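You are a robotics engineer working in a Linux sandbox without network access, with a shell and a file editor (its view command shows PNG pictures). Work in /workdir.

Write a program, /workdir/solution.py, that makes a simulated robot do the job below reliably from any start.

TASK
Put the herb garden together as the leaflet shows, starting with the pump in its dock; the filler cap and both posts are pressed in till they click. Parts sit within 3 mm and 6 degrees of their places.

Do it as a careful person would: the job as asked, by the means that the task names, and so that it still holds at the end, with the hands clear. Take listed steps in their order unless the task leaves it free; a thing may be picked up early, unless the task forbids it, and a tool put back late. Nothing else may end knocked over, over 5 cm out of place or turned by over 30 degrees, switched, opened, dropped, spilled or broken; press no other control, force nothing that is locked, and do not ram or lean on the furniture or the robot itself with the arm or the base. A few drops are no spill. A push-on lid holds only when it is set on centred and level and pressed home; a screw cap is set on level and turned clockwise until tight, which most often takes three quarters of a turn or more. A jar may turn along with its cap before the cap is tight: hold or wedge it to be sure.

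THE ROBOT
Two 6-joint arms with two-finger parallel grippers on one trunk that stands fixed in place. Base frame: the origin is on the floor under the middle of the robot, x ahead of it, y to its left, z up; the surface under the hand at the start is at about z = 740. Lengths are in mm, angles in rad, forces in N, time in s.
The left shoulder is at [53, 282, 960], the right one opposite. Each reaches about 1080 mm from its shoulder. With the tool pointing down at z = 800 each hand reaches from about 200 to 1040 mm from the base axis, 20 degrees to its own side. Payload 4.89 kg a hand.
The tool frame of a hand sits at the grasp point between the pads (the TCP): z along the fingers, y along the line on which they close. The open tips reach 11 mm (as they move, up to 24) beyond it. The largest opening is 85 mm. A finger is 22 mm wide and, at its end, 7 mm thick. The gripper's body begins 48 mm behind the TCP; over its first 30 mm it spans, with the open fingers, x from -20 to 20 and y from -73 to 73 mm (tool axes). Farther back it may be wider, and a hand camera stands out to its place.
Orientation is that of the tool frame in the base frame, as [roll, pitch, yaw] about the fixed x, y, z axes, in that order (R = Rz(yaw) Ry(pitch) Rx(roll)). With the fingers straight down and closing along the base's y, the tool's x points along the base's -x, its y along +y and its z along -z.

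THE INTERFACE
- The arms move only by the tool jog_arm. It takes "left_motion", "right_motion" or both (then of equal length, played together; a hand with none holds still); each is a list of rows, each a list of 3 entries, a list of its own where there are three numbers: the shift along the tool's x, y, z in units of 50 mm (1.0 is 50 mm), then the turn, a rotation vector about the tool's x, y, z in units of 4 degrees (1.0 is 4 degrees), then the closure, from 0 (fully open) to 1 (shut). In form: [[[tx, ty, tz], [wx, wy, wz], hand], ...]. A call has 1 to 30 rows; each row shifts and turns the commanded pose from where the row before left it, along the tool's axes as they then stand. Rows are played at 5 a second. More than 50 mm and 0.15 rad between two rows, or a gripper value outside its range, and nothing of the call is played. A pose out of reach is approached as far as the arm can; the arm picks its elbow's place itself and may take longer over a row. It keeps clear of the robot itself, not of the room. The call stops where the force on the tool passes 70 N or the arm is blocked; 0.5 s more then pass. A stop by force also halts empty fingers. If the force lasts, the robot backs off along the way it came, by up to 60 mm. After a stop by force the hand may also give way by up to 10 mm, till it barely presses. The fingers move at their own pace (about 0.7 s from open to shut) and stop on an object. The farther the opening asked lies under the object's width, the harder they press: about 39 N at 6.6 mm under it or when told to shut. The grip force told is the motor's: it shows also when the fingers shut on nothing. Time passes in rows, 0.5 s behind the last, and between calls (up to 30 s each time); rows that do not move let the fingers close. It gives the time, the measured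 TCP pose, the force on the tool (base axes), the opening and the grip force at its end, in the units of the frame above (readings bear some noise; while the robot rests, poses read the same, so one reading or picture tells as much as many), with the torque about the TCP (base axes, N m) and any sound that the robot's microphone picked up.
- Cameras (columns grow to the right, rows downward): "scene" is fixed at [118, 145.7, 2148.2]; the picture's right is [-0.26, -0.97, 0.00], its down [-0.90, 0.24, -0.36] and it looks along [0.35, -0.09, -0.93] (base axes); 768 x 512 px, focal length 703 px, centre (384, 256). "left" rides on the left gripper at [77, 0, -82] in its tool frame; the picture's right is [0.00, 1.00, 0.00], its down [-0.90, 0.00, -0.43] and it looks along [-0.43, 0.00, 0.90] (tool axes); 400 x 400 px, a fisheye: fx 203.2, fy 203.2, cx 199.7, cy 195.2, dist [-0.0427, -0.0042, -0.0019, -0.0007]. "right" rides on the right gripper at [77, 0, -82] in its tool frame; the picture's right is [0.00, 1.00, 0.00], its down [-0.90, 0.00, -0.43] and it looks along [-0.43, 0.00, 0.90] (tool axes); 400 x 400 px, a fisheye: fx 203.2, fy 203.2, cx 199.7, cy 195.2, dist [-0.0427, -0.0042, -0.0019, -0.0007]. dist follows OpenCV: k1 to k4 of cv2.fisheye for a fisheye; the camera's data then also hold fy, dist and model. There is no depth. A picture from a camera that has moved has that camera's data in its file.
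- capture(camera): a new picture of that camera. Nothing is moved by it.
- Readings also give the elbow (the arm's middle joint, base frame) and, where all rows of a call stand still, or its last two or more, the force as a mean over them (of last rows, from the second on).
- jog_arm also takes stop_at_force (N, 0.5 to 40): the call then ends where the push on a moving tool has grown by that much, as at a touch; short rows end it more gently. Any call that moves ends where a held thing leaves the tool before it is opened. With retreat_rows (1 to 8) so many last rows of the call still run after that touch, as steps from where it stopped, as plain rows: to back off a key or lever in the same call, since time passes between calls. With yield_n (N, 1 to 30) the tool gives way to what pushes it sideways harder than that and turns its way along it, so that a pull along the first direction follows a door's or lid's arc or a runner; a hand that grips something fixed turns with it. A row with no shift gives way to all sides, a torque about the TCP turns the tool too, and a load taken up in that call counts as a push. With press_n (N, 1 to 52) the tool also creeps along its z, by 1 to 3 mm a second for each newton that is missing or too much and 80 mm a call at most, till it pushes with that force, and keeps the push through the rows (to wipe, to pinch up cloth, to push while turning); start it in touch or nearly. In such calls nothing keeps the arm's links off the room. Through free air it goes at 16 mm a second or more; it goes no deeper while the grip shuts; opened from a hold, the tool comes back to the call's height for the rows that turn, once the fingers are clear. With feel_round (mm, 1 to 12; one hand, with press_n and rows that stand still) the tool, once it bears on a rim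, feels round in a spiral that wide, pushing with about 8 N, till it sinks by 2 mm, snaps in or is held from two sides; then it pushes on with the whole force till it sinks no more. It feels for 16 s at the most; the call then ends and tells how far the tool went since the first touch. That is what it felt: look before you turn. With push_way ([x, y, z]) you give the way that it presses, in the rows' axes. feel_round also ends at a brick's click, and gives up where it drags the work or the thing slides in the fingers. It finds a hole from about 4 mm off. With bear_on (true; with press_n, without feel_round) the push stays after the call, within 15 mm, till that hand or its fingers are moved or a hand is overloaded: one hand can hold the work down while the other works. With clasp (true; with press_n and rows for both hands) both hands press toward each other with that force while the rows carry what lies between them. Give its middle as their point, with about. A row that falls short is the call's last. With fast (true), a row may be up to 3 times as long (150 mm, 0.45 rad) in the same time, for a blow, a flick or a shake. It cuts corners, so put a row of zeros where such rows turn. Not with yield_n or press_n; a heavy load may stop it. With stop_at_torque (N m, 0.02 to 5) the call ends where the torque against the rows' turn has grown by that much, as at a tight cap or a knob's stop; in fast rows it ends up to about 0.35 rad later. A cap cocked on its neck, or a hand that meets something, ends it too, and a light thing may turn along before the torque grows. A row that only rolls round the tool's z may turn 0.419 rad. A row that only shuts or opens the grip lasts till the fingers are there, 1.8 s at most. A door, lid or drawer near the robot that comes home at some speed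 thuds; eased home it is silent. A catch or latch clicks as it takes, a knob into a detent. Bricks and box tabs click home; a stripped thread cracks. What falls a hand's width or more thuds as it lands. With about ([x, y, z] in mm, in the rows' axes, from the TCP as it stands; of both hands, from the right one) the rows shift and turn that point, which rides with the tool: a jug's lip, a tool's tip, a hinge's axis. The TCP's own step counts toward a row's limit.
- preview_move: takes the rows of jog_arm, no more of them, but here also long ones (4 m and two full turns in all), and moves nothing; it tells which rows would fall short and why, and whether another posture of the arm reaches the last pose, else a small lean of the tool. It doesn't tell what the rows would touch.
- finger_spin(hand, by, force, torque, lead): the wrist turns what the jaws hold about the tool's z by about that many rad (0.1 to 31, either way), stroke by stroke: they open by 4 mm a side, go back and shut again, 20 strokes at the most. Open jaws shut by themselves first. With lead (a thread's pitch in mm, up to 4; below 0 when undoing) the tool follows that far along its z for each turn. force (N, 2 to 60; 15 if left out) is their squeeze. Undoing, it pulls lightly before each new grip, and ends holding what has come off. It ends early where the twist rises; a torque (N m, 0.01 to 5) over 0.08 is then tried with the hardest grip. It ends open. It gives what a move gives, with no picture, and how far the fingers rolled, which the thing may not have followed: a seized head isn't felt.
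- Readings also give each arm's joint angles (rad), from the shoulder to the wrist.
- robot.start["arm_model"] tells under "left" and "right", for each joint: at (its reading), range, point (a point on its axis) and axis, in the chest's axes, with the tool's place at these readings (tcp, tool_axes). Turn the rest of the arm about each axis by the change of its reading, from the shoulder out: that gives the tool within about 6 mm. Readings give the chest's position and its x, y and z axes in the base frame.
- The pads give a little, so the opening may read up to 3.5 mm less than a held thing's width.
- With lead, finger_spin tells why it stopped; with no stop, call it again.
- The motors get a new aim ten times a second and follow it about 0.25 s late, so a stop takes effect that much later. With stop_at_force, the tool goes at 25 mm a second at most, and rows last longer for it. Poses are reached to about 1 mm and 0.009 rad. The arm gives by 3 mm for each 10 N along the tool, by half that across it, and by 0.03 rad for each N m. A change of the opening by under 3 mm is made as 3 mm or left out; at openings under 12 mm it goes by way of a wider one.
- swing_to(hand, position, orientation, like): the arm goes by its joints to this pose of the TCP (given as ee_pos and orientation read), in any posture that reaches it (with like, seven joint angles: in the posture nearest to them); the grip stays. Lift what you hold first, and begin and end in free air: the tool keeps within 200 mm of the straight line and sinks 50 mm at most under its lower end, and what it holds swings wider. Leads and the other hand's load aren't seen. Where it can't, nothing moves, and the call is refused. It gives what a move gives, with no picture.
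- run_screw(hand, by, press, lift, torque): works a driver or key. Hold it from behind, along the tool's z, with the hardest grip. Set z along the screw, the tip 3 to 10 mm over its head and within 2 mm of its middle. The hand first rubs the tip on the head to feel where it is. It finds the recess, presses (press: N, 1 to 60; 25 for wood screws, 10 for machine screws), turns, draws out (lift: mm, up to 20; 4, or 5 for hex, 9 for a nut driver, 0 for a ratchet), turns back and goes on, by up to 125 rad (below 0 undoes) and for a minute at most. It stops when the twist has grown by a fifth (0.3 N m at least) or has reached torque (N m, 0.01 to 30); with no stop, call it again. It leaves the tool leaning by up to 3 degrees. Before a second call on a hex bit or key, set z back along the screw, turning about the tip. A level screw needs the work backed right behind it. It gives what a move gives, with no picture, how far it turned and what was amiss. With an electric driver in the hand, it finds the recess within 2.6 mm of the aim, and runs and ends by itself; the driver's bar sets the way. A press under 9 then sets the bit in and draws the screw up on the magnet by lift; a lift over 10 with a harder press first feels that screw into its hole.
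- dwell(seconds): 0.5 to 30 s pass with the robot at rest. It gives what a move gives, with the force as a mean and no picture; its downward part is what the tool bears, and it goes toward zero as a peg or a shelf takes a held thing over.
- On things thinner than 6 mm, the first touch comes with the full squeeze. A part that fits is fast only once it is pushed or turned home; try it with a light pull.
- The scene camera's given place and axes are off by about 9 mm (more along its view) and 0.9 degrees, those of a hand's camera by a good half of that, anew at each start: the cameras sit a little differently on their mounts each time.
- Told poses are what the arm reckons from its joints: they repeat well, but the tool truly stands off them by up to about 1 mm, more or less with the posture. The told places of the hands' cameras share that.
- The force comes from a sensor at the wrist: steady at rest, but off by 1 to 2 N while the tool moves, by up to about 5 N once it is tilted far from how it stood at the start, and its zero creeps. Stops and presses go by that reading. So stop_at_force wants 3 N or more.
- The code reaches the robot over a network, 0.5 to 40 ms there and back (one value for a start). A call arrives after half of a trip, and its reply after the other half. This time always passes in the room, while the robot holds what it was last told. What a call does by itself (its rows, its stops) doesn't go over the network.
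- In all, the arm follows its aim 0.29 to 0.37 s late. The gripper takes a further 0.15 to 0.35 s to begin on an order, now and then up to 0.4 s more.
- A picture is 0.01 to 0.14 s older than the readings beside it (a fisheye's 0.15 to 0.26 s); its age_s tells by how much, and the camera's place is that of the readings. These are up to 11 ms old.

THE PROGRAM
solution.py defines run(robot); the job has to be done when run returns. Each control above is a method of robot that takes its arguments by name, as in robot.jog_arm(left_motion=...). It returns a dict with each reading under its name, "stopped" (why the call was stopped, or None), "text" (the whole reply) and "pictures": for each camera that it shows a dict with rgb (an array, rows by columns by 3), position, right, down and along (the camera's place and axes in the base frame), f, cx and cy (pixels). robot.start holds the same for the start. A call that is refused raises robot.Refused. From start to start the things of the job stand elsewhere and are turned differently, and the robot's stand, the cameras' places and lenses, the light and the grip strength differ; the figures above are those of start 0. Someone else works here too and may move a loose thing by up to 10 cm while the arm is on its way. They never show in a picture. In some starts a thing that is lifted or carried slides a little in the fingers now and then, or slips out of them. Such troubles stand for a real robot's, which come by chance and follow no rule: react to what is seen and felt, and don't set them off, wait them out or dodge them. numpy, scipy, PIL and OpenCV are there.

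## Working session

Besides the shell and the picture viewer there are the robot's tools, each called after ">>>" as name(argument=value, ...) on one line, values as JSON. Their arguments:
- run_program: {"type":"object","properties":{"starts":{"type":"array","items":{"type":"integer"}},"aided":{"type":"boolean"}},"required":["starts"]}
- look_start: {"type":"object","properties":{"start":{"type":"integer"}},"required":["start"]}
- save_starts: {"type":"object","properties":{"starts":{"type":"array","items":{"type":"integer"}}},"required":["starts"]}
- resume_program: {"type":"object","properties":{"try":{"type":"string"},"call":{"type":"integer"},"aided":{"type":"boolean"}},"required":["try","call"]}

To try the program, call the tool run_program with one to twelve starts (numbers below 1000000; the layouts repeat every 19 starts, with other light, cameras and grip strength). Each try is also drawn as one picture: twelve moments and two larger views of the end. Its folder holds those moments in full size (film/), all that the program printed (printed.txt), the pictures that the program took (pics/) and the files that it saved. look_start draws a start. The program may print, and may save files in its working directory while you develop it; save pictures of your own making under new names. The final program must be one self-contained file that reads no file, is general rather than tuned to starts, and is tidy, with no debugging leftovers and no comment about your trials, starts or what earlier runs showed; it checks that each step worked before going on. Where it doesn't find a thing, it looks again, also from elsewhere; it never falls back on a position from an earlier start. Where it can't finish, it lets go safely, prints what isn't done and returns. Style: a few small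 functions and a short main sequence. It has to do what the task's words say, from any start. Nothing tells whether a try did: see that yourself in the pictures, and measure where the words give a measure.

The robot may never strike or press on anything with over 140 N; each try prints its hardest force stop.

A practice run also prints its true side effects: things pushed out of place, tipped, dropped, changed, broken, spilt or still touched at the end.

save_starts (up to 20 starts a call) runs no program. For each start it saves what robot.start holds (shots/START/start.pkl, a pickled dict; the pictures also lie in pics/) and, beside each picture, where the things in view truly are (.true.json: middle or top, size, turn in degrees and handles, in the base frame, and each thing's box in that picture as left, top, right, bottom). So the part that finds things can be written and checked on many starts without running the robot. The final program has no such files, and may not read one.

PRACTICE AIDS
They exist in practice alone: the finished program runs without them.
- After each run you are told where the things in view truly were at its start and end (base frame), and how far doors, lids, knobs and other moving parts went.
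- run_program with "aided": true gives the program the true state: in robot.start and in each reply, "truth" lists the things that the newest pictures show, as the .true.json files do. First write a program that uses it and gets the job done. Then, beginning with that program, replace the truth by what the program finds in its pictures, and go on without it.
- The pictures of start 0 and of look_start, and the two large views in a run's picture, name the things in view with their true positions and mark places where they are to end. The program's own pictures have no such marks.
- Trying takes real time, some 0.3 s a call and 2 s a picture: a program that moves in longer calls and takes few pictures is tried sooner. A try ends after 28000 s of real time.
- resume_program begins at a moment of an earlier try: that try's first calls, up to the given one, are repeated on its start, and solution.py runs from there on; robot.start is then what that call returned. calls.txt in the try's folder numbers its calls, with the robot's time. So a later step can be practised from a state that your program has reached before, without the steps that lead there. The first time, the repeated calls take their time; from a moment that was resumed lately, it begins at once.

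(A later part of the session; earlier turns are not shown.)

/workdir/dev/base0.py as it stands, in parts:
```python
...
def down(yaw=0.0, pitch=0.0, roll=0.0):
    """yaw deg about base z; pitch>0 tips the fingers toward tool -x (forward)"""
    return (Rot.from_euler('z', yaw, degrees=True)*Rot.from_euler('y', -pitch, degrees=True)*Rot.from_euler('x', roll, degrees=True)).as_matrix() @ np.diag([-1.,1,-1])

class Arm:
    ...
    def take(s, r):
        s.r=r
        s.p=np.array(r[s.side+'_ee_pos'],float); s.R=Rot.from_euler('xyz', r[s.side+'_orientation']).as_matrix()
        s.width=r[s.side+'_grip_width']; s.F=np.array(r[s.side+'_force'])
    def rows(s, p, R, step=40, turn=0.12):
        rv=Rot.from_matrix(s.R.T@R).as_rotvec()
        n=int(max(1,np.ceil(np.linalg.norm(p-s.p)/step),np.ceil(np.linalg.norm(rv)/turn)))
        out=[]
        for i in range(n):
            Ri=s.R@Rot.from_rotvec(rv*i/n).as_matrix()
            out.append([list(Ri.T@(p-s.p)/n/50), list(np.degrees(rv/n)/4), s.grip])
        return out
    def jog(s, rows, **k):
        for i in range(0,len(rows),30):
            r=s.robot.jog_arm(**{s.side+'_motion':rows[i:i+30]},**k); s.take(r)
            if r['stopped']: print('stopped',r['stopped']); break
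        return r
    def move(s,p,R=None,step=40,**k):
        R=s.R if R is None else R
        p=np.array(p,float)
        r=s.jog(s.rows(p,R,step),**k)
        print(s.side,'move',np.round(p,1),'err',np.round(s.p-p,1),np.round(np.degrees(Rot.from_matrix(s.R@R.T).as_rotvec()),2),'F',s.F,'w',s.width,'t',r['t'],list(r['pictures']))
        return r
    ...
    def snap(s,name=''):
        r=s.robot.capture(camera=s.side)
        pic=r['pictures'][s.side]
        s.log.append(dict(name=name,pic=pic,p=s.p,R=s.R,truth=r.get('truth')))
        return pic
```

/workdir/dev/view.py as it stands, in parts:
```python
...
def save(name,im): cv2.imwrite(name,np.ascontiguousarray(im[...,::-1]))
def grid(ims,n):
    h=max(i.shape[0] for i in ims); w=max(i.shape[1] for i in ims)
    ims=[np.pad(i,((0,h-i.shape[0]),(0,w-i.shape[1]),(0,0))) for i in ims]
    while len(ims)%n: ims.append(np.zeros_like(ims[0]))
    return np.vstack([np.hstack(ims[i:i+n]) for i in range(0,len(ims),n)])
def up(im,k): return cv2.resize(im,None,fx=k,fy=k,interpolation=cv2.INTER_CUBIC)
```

View /workdir/tmp/a.png

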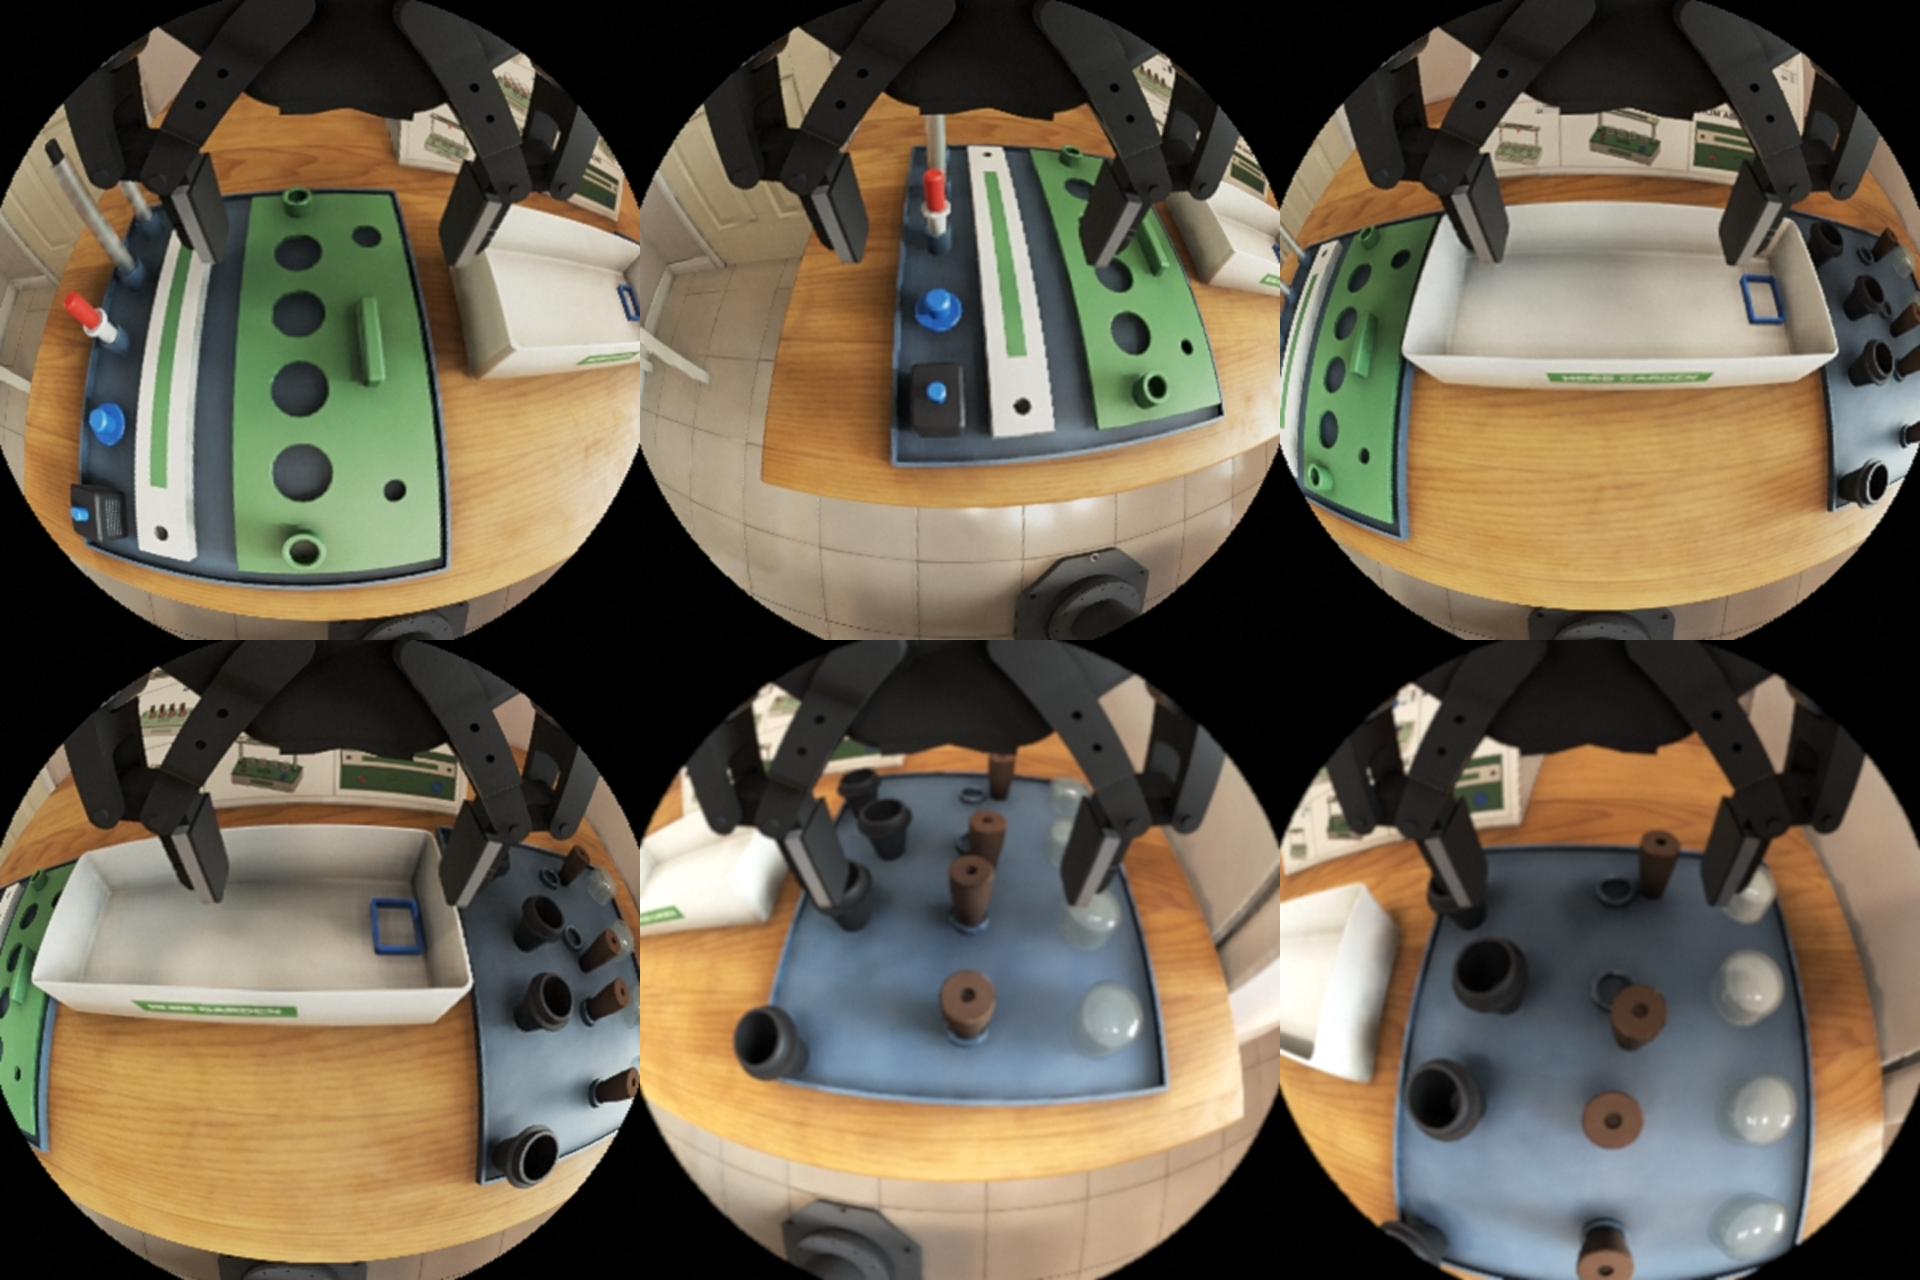

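View /workdir/tmp/b.png

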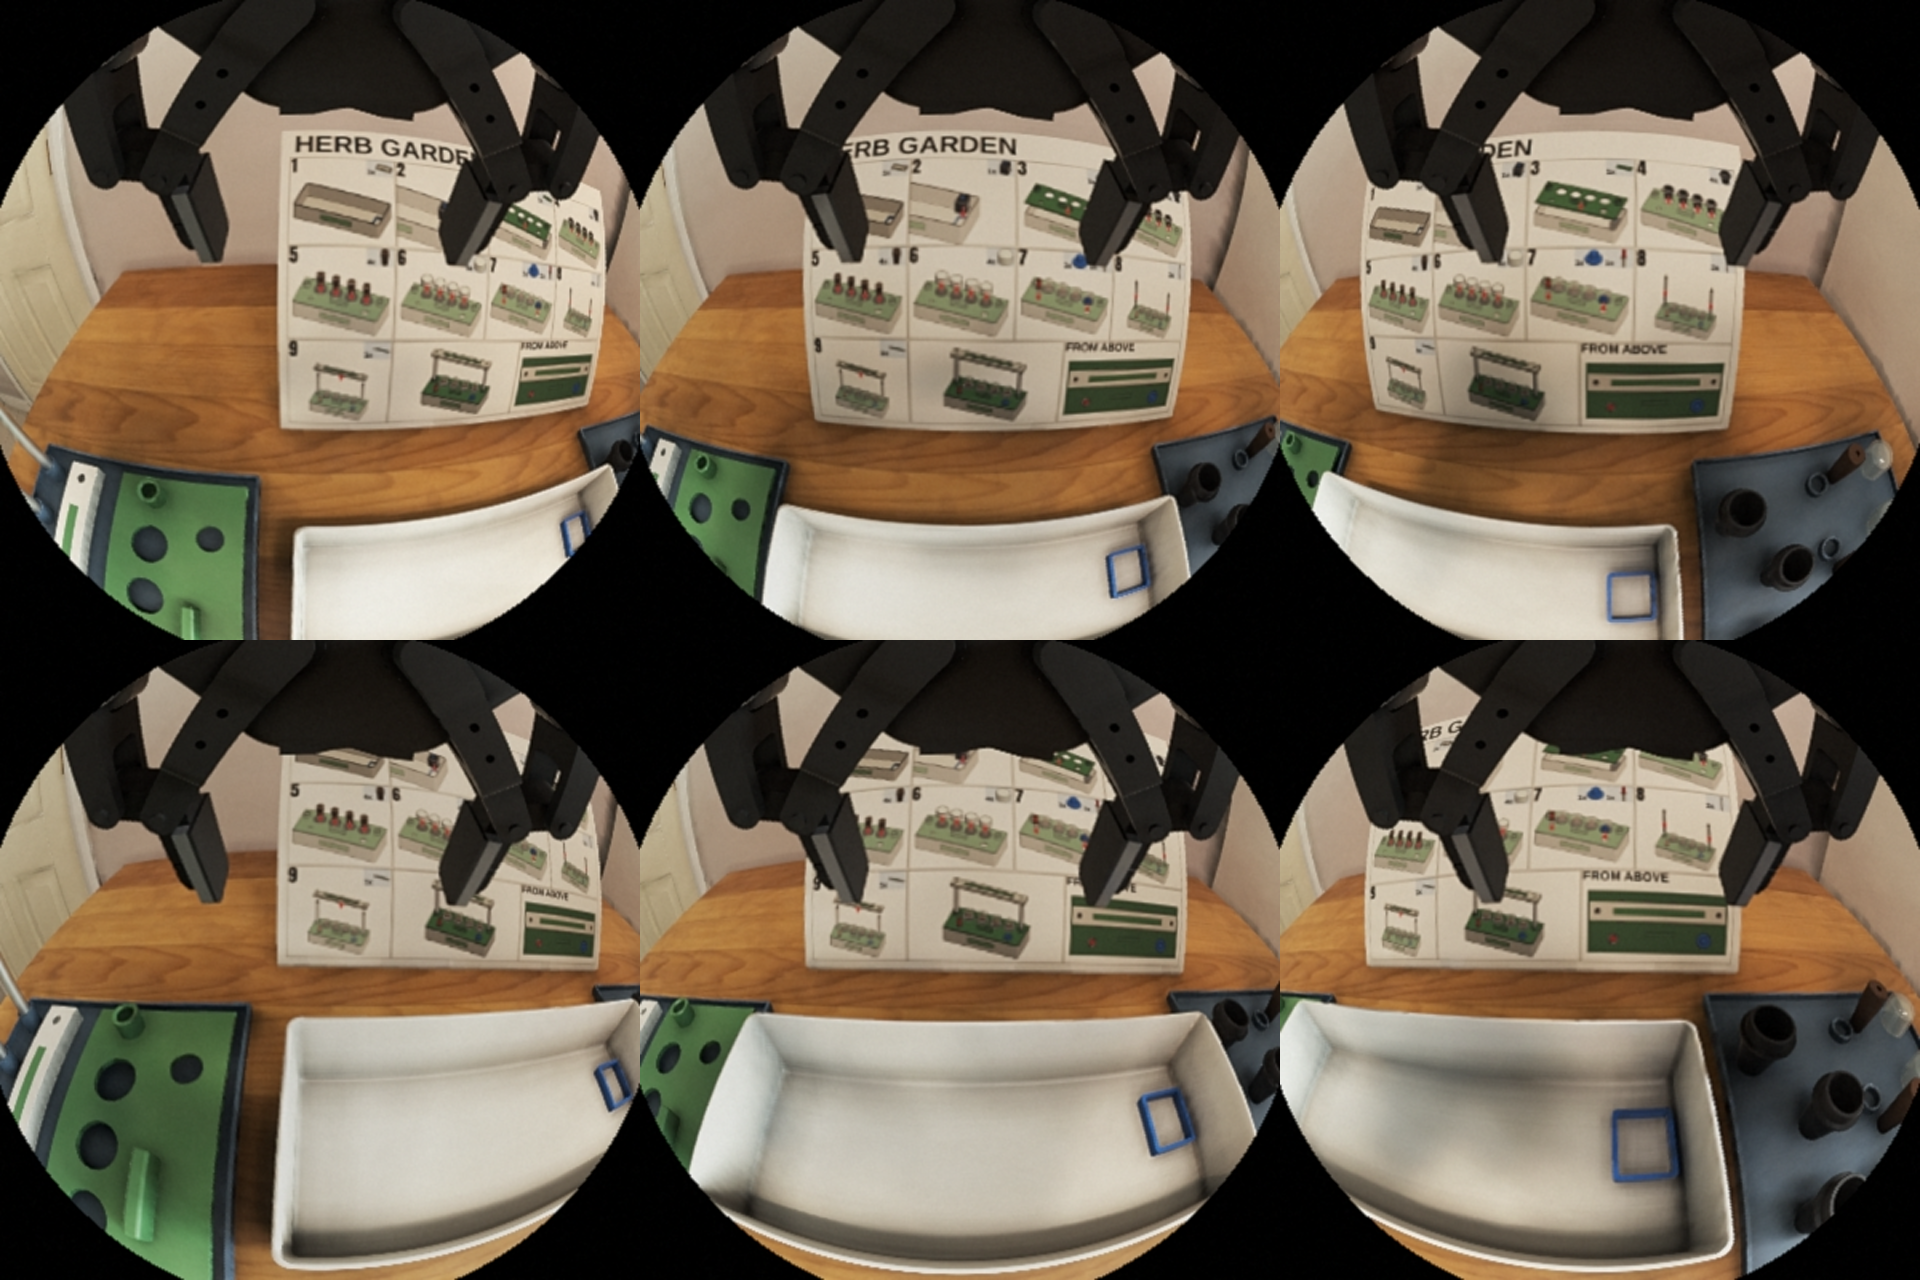

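View /workdir/runs/004_start0/film.png

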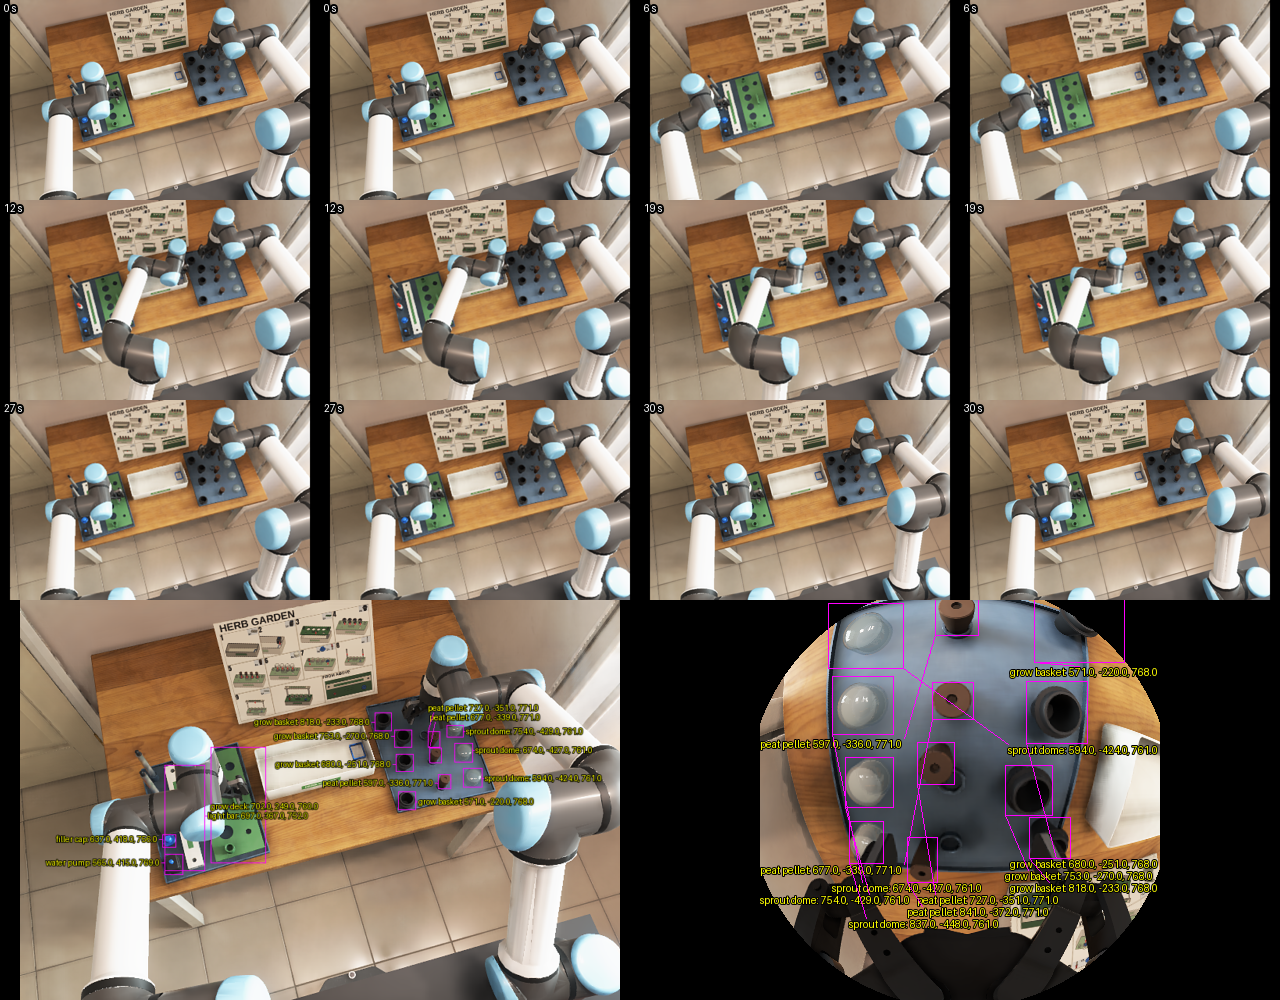

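```bash
cd /workdir; ls runs/004_start0 runs/004_start0/film; python3 -c "
import sys; sys.path.insert(0,'dev')
from view import *
from scipy.spatial.transform import Rotation as Rot
ims=[]
for s in range(8):
    d=pickle.load(open(f'shots/{s}/start.pkl','rb'))
    for h in ('left','right'):
        p=d['pictures'][h]; R=Rot.from_euler('xyz',d[h+'_orientation']).as_matrix()
        print(s,h,np.round(R.T@(p['position']-d[h+'_ee_pos']),1),np.round(R.T@p['along'],4),np.round(R.T@p['right'],4),p['f'],p['cx'],p['cy'],p['dist'])
        ims.append(p['rgb'][::-1,::-1][:260])
save('tmp/a.png',grid(ims,4))
"
```

```text
runs/004_start0:
calls.txt
film
film.png
log.pkl
pics
printed.txt
solution.py

runs/004_start0/film:
00_0s.png
01_0s.png
02_6s.png
03_6s.png
04_12s.png
05_12s.png
06_19s.png
07_19s.png
08_27s.png
09_27s.png
10_30s.png
11_30s.png
0 left [ 77.8   0.4 -80.8] [-0.4307  0.0032  0.9025] [ 0.0028  1.     -0.0023] 203.2 199.7 195.2 [-0.0427 -0.0042 -0.0019 -0.0007]
0 right [ 77.   -0.9 -80.7] [-0.4308  0.002   0.9024] [ 0.0017  1.     -0.0015] 203.2 199.7 195.2 [-0.0427 -0.0042 -0.0019 -0.0007]
1 left [ 77.6   0.2 -81.1] [-0.4302  0.0011  0.9028] [ 1.6e-03  1.0e+00 -4.0e-04] 203.2 199.7 195.2 [-0.0427 -0.0042 -0.0019 -0.0007]
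1 right [ 76.5  -0.5 -80.5] [-4.305e-01 -6.000e-04  9.026e-01] [5.e-04 1.e+00 1.e-03] 203.2 199.7 195.2 [-0.0427 -0.0042 -0.0019 -0.0007]
2 left [ 77.9   0.2 -81.2] [-0.4313  0.0017  0.9022] [ 0.001   1.     -0.0014] 203.2 199.7 195.2 [-0.0427 -0.0042 -0.0019 -0.0007]
2 right [ 76.5  -0.4 -80.8] [-4.300e-01  3.000e-04  9.028e-01] [-7.e-04  1.e+00 -7.e-04] 203.2 199.7 195.2 [-0.0427 -0.0042 -0.0019 -0.0007]
3 left [ 76.7  -0.7 -81.2] [-4.316e-01  3.000e-04  9.021e-01] [-7.e-04  1.e+00 -7.e-04] 203.2 199.7 195.2 [-0.0427 -0.0042 -0.0019 -0.0007]
3 right [ 76.8   0.6 -80.4] [-4.313e-01 -6.000e-04  9.022e-01] [-0.0013  1.     -0.    ] 203.2 199.7 195.2 [-0.0427 -0.0042 -0.0019 -0.0007]
4 left [ 76.3   0.2 -81.1] [-4.300e-01 -2.000e-04  9.028e-01] [1.2e-03 1.0e+00 9.0e-04] 203.2 199.7 195.2 [-0.0427 -0.0042 -0.0019 -0.0007]
4 right [ 77.4   0.3 -80.6] [-4.311e-01 -6.000e-04  9.022e-01] [0.002  1.     0.0016] 203.2 199.7 195.2 [-0.0427 -0.0042 -0.0019 -0.0007]
5 left [ 77.   -0.6 -81. ] [-4.299e-01 -8.000e-04  9.029e-01] [3.0e-04 1.0e+00 1.1e-03] 203.2 199.7 195.2 [-0.0427 -0.0042 -0.0019 -0.0007]
5 right [ 76.6   0.4 -80.5] [-4.301e-01 -4.000e-04  9.028e-01] [9.e-04 1.e+00 8.e-04] 203.2 199.7 195.2 [-0.0427 -0.0042 -0.0019 -0.0007]
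6 left [ 77.8   0.7 -80.9] [-0.4311 -0.0019  0.9023] [-4.e-04  1.e+00  2.e-03] 203.2 199.7 195.2 [-0.0427 -0.0042 -0.0019 -0.0007]
6 right [ 76.4  -0.7 -80.5] [-0.4311 -0.0015  0.9023] [-7.0e-04  1.0e+00  1.4e-03] 203.2 199.7 195.2 [-0.0427 -0.0042 -0.0019 -0.0007]
7 left [ 76.7   0.7 -81. ] [-0.4292  0.0014  0.9032] [ 1.8e-03  1.0e+00 -8.0e-04] 203.2 199.7 195.2 [-0.0427 -0.0042 -0.0019 -0.0007]
7 right [ 77.3  -0.5 -81. ] [-0.4298  0.0017  0.9029] [-1.0e-04  1.0e+00 -1.8e-03] 203.2 199.7 195.2 [-0.0427 -0.0042 -0.0019 -0.0007]
```

View /workdir/tmp/a.png

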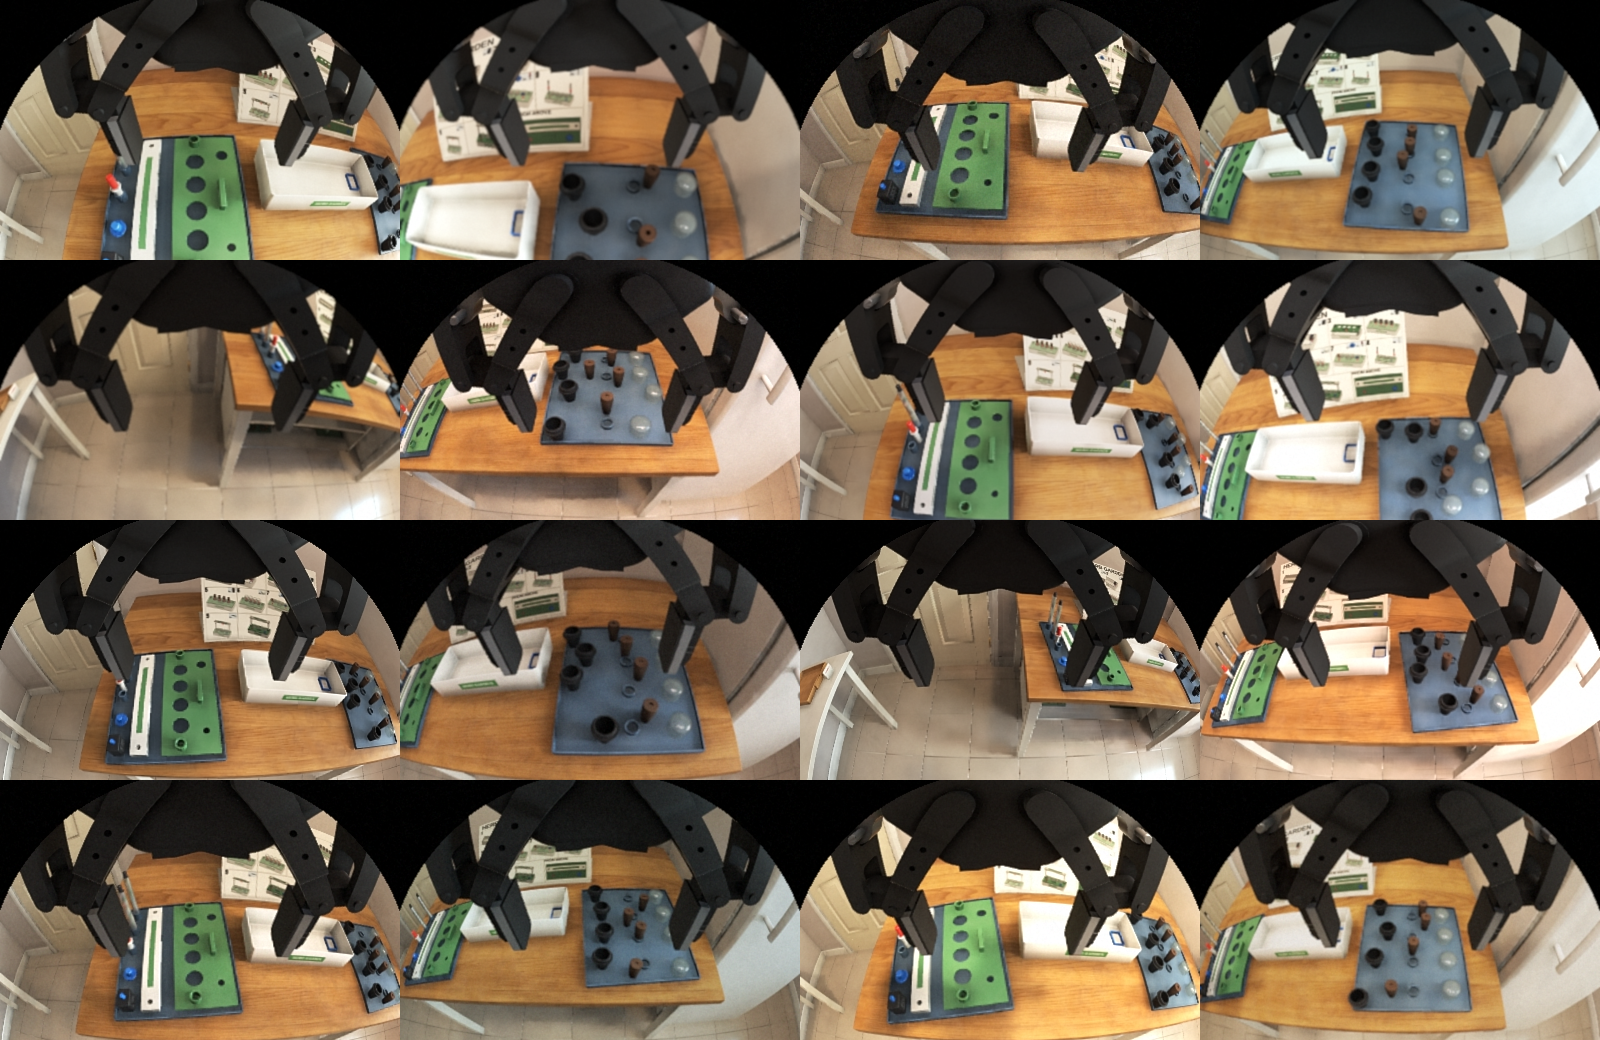

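```bash
cd /workdir; python3 -c "
import pickle,numpy as np
L=pickle.load(open('runs/004_start0/log.pkl','rb'))
for l in L:
    p=l['pic'];R=l['R']
    print(np.round(R.T@(p['position']-l['p']),1),np.round(R.T@p['along'],4),np.round(R.T@p['right'],4),p['age_s'])
"
cat > dev/e2.py <<'EOF'
def run(robot):
    L=Arm(robot,'left'); Rr=Arm(robot,'right')
    def go(p,R,name):
        L.jog(L.rows(np.array(p,float),R)+[[[0,0,0],[0,0,0],L.grip]]*2); L.snap(name)
    def cam(c,R,name):
        go(np.array(c,float)-R@np.array([77,0,-82.]),R,name)
    Rr.move([500,-450,1050])
    L.move([700,250,900],down(0)); L.snap('s0'); 
    for i in range(3):
        r=robot.dwell(seconds=0.5); L.take(r); print(L.p, r['left_orientation']); L.snap('s')
    for yaw,pitch,c in [(0,0,[640,250,960]),(0,-25,[700,250,960]),(0,20,[600,250,950]),(45,0,[660,200,1040]),(90,0,[700,170,1050]),(0,0,[700,230,1000]),(-45,0,[660,290,960]),(-90,0,[700,300,960]),(-90,-20,[700,250,960])]:
        cam(c,down(yaw,pitch),'cal')
    go([680,240,900],down(0),'cal')
    for x in (560,620,680,740,800):
        cam([x,260,880],down(0,-10),'deck')
    go([700,200,950],down(0),'x')
    for y in (100,0,-100):
        cam([690,y,950],down(0,-15),'tank')
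    cam([660,-120,930],down(0,-15),'tank')
    go([800,0,950],down(0,30),'x')
    for z,x in ((950,870),(880,830),(830,790)):
        for y in (100,30,-40,-110):
            if z>850: cam([x,y,z+20],down(0,20),'leaf')
    go([700,0,1000],down(0),'x')
    go([560,250,900],down(0),'x')
    go([480,300,850],down(0,45),'x')
    for y in (250,330,410,470):
        cam([400,y,790],down(0,50),'side')
    go([480,420,900],down(0,30),'x')
    cam([520,420,900],down(0,20),'pump')
    cam([560,420,890],down(0,0),'pump')
    cam([560,350,860],down(60,20),'pump')
    go([600,330,1000],down(45,0),'x')
    cam([680,280,900],down(90,25),'posts')
    cam([760,280,900],down(90,35),'posts')
    cam([760,280,980],down(90,35),'posts')
    go([600,250,1000],down(0),'x')
    go([600,-200,1000],down(0),'x')
    go([470,-250,850],down(0,45),'x')
    for y in (-220,-336,-424):
        cam([410,y,785],down(0,50),'side2')
    go([470,-330,900],down(0,20),'x')
    cam([540,-220,900],down(0,-10),'b')
    cam([560,-424,900],down(0,-10),'b')
    pickle.dump(L.log+Rr.log,open('log.pkl','wb'))
EOF
cat dev/base0.py dev/e2.py > solution.py
```

```text
[ 78.    0.4 -81. ] [-0.4307  0.001   0.9024] [ 1.9e-03  1.0e+00 -1.0e-04] 0.237
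[ 77.5   0.9 -80.8] [-0.4304  0.0021  0.9027] [ 0.0026  1.     -0.001 ] 0.253
[ 77.8   0.2 -80.6] [-0.4303  0.0026  0.9026] [ 0.0022  1.     -0.0019] 0.237
[ 77.8   0.7 -80.9] [-0.4307  0.0011  0.9024] [ 2.3e-03  1.0e+00 -2.0e-04] 0.253
[ 77.8   0.7 -81.4] [-4.300e-01  4.000e-04  9.027e-01] [-2.e-04  1.e+00 -4.e-04] 0.249
[ 77.9   0.7 -81.3] [-4.314e-01  4.000e-04  9.022e-01] [ 2.e-04  1.e+00 -5.e-04] 0.242
[ 77.7   0.7 -81.5] [-0.4304  0.0014  0.9026] [-1.0e-04  1.0e+00 -1.6e-03] 0.247
[ 77.8   0.5 -81. ] [-0.4312  0.0015  0.9023] [ 5.0e-04  1.0e+00 -1.4e-03] 0.253
[ 78.1   0.4 -81.3] [-4.310e-01  8.000e-04  9.024e-01] [ 3.e-04  1.e+00 -9.e-04] 0.246
[ 78.    0.4 -81.2] [-0.4315  0.0012  0.9021] [ 9.e-04  1.e+00 -1.e-03] 0.239
[ 76.9  -1.1 -80.7] [-0.4299  0.0026  0.9029] [ 0.0018  1.     -0.0021] 0.168
[ 76.8  -0.8 -80.5] [-0.4317  0.0016  0.9021] [ 0.0012  1.     -0.0011] 0.194
```

>>> run_program(starts=[0], aided=true)

```text
start 0: the program ran to its end; ended at 112 s after 115 calls; force stops 0; side effects: garden peat0 is still touched; picture: runs/005_start0/film.png
truly, at the start (base frame, mm): water pump middle [565.0, 415.0, 769.0], turned 3.0 degrees; grow deck middle [702.0, 249.0, 760.0], turned 3.0 degrees; grow basket middle [571.0, -220.0, 768.0], turned 114.0 degrees; peat pellet middle [597.0, -336.0, 771.0], turned -92.0 degrees; sprout dome middle [594.0, -424.0, 761.0], turned -92.0 degrees; grow basket middle [680.0, -251.0, 768.0], turned -92.0 degrees; peat pellet middle [677.0, -339.0, 771.0], turned -92.0 degrees; sprout dome middle [674.0, -427.0, 761.0], turned -92.0 degrees; grow basket middle [753.0, -270.0, 768.0], turned 92.0 degrees; peat pellet middle [727.0, -351.0, 771.0], turned 152.0 degrees; sprout dome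 middle [754.0, -429.0, 761.0], turned -92.0 degrees; grow basket middle [818.0, -233.0, 768.0], turned -51.0 degrees; peat pellet middle [841.0, -372.0, 771.0], turned -104.0 degrees; sprout dome middle [837.0, -448.0, 761.0], turned -111.0 degrees; float stick middle [704.0, 421.0, 784.0], turned -87.0 degrees; light bar middle [697.0, 367.0, 752.0], turned 3.0 degrees
truly, at the end (base frame, mm): water pump middle [644.0, 392.0, 769.0], turned 21.0 degrees; grow deck middle [829.0, 258.0, 760.0], turned 18.0 degrees; grow basket middle [595.0, -283.0, 768.0], turned 112.0 degrees; peat pellet middle [596.0, -338.0, 772.0], turned -92.0 degrees; sprout dome middle [594.0, -424.0, 761.0], turned -92.0 degrees; grow basket middle [680.0, -251.0, 768.0], turned -92.0 degrees; peat pellet middle [677.0, -339.0, 771.0], turned -92.0 degrees; sprout dome middle [674.0, -427.0, 761.0], turned -92.0 degrees; grow basket middle [753.0, -270.0, 768.0], turned 92.0 degrees; peat pellet middle [727.0, -351.0, 771.0], turned 152.0 degrees; sprout dome middle [754.0, -429.0, 761.0], turned -92.0 degrees; grow basket middle [818.0, -233.0, 768.0], turned -51.0 degrees; peat pellet middle [841.0, -372.0, 771.0], turned -104.0 degrees; sprout dome middle [837.0, -448.0, 761.0], turned -111.0 degrees; float stick middle [778.0, 427.0, 784.0], turned -75.0 degrees; light bar middle [782.0, 372.0, 752.0], turned 16.0 degrees
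right move [ 500. -450. 1050.] err [-0.4  0.1  0. ] [ 0.13 -0.17  0.  ] F [-0.3  0.1  0.6] w 85.1 t 2.3 []
left move [700. 250. 900.] err [ 0.  -0.4 -0.7] [ 0.15  0.17 -0.03] F [-0.2  0.1  0.3] w 85.1 t 3.7 []
[700.  249.9 899.6] [3.141, 0.0, -3.142]
[700.  249.9 899.6] [3.141, 0.0, -3.142]
[700.  249.9 899.7] [3.141, 0.0, -3.142]
```

```bash
cd /workdir; python3 -c "
import sys; sys.path.insert(0,'dev')
from view import *
L=pickle.load(open('runs/005_start0/log.pkl','rb'))
prev={}
for i,l in enumerate(L):
    ch=[]
    cnt={}
    for t in l['truth']:
        if t['name'] in ('grow basket','peat pellet','sprout dome'):
            k=(t['name'],tuple(t['centre']))
            if k not in prev and i>0: ch.append(k)
            prev[k]=1
        else:
            if prev.get(t['name'])!=t['centre']: ch.append((t['name'],t['centre'],t['yaw'],t['size']))
            prev[t['name']]=t['centre']
    if ch: print(i,l['name'],l['p'],ch)
print([(i,l['name']) for i,l in enumerate(L)])
save('tmp/a.png',grid([up(l['pic']['rgb'][::-1,::-1],1.2) for l in L if l['name'] in ('side','pump','posts','side2','b')],4))
"
```

```text
0 s0 [700.  249.6 899.3] [('water pump', [565.0, 415.0, 769.0], 3.0, [40.0, 30.0, 50.0]), ('grow deck', [702.0, 249.0, 760.0], 3.0, [310.0, 132.0, 32.0]), ('float stick', [704.0, 421.0, 784.0], -87.0, [22.0, 22.0, 81.0]), ('light bar', [697.0, 367.0, 752.0], 3.0, [304.0, 40.0, 16.0])]
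15 deck [681.3 260.8 786.2] [('water pump', [566.0, 414.0, 769.0], 3.0, [40.0, 30.0, 50.0]), ('grow deck', [719.0, 250.0, 760.0], 4.0, [310.0, 132.0, 32.0]), ('float stick', [705.0, 421.0, 784.0], -87.0, [22.0, 22.0, 81.0]), ('light bar', [698.0, 367.0, 752.0], 3.0, [304.0, 40.0, 16.0])]
16 deck [741.5 259.6 785.8] [('water pump', [602.0, 396.0, 769.0], 10.0, [40.0, 30.0, 50.0]), ('grow deck', [775.0, 252.0, 760.0], 11.0, [310.0, 132.0, 32.0]), ('float stick', [740.0, 420.0, 784.0], -80.0, [22.0, 22.0, 81.0]), ('light bar', [739.0, 366.0, 752.0], 10.0, [304.0, 40.0, 16.0])]
17 deck [801.7 260.7 786.1] [('water pump', [642.0, 388.0, 769.0], 16.0, [40.0, 30.0, 50.0]), ('grow deck', [829.0, 258.0, 760.0], 18.0, [310.0, 132.0, 32.0]), ('float stick', [778.0, 427.0, 784.0], -75.0, [22.0, 22.0, 81.0]), ('light bar', [782.0, 372.0, 752.0], 16.0, [304.0, 40.0, 16.0])]
21 tank [ 7.440e+02 -3.000e-01  8.516e+02] [('filler cap', [712.0, 408.0, 756.0], -74.0, [34.0, 34.0, 25.0])]
43 pump [610.  437.  809.3] [('water pump', [644.0, 392.0, 769.0], 21.0, [40.0, 30.0, 50.0])]
51 side2 [ 522.7 -220.1  791.4] [('grow basket', (595.0, -283.0, 768.0))]
56 b [ 607.9 -288.6  807.3] [('peat pellet', (596.0, -338.0, 772.0))]
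[(0, 's0'), (1, 's'), (2, 's'), (3, 's'), (4, 'cal'), (5, 'cal'), (6, 'cal'), (7, 'cal'), (8, 'cal'), (9, 'cal'), (10, 'cal'), (11, 'cal'), (12, 'cal'), (13, 'cal'), (14, 'deck'), (15, 'deck'), (16, 'deck'), (17, 'deck'), (18, 'deck'), (19, 'x'), (20, 'tank'), (21, 'tank'), (22, 'tank'), (23, 'tank'), (24, 'x'), (25, 'leaf'), (26, 'leaf'), (27, 'leaf'), (28, 'leaf'), (29, 'leaf'), (30, 'leaf'), (31, 'leaf'), (32, 'leaf'), (33, 'x'), (34, 'x'), (35, 'x'), (36, 'side'), (37, 'side'), (38, 'side'), (39, 'side'), (40, 'x'), (41, 'pump'), (42, 'pump'), (43, 'pump'), (44, 'x'), (45, 'posts'), (46, 'posts'), (47, 'posts'), (48, 'x'), (49, 'x'), (50, 'x'), (51, 'side2'), (52, 'side2'), (53, 'side2'), (54, 'x'), (55, 'b'), (56, 'b')]
```

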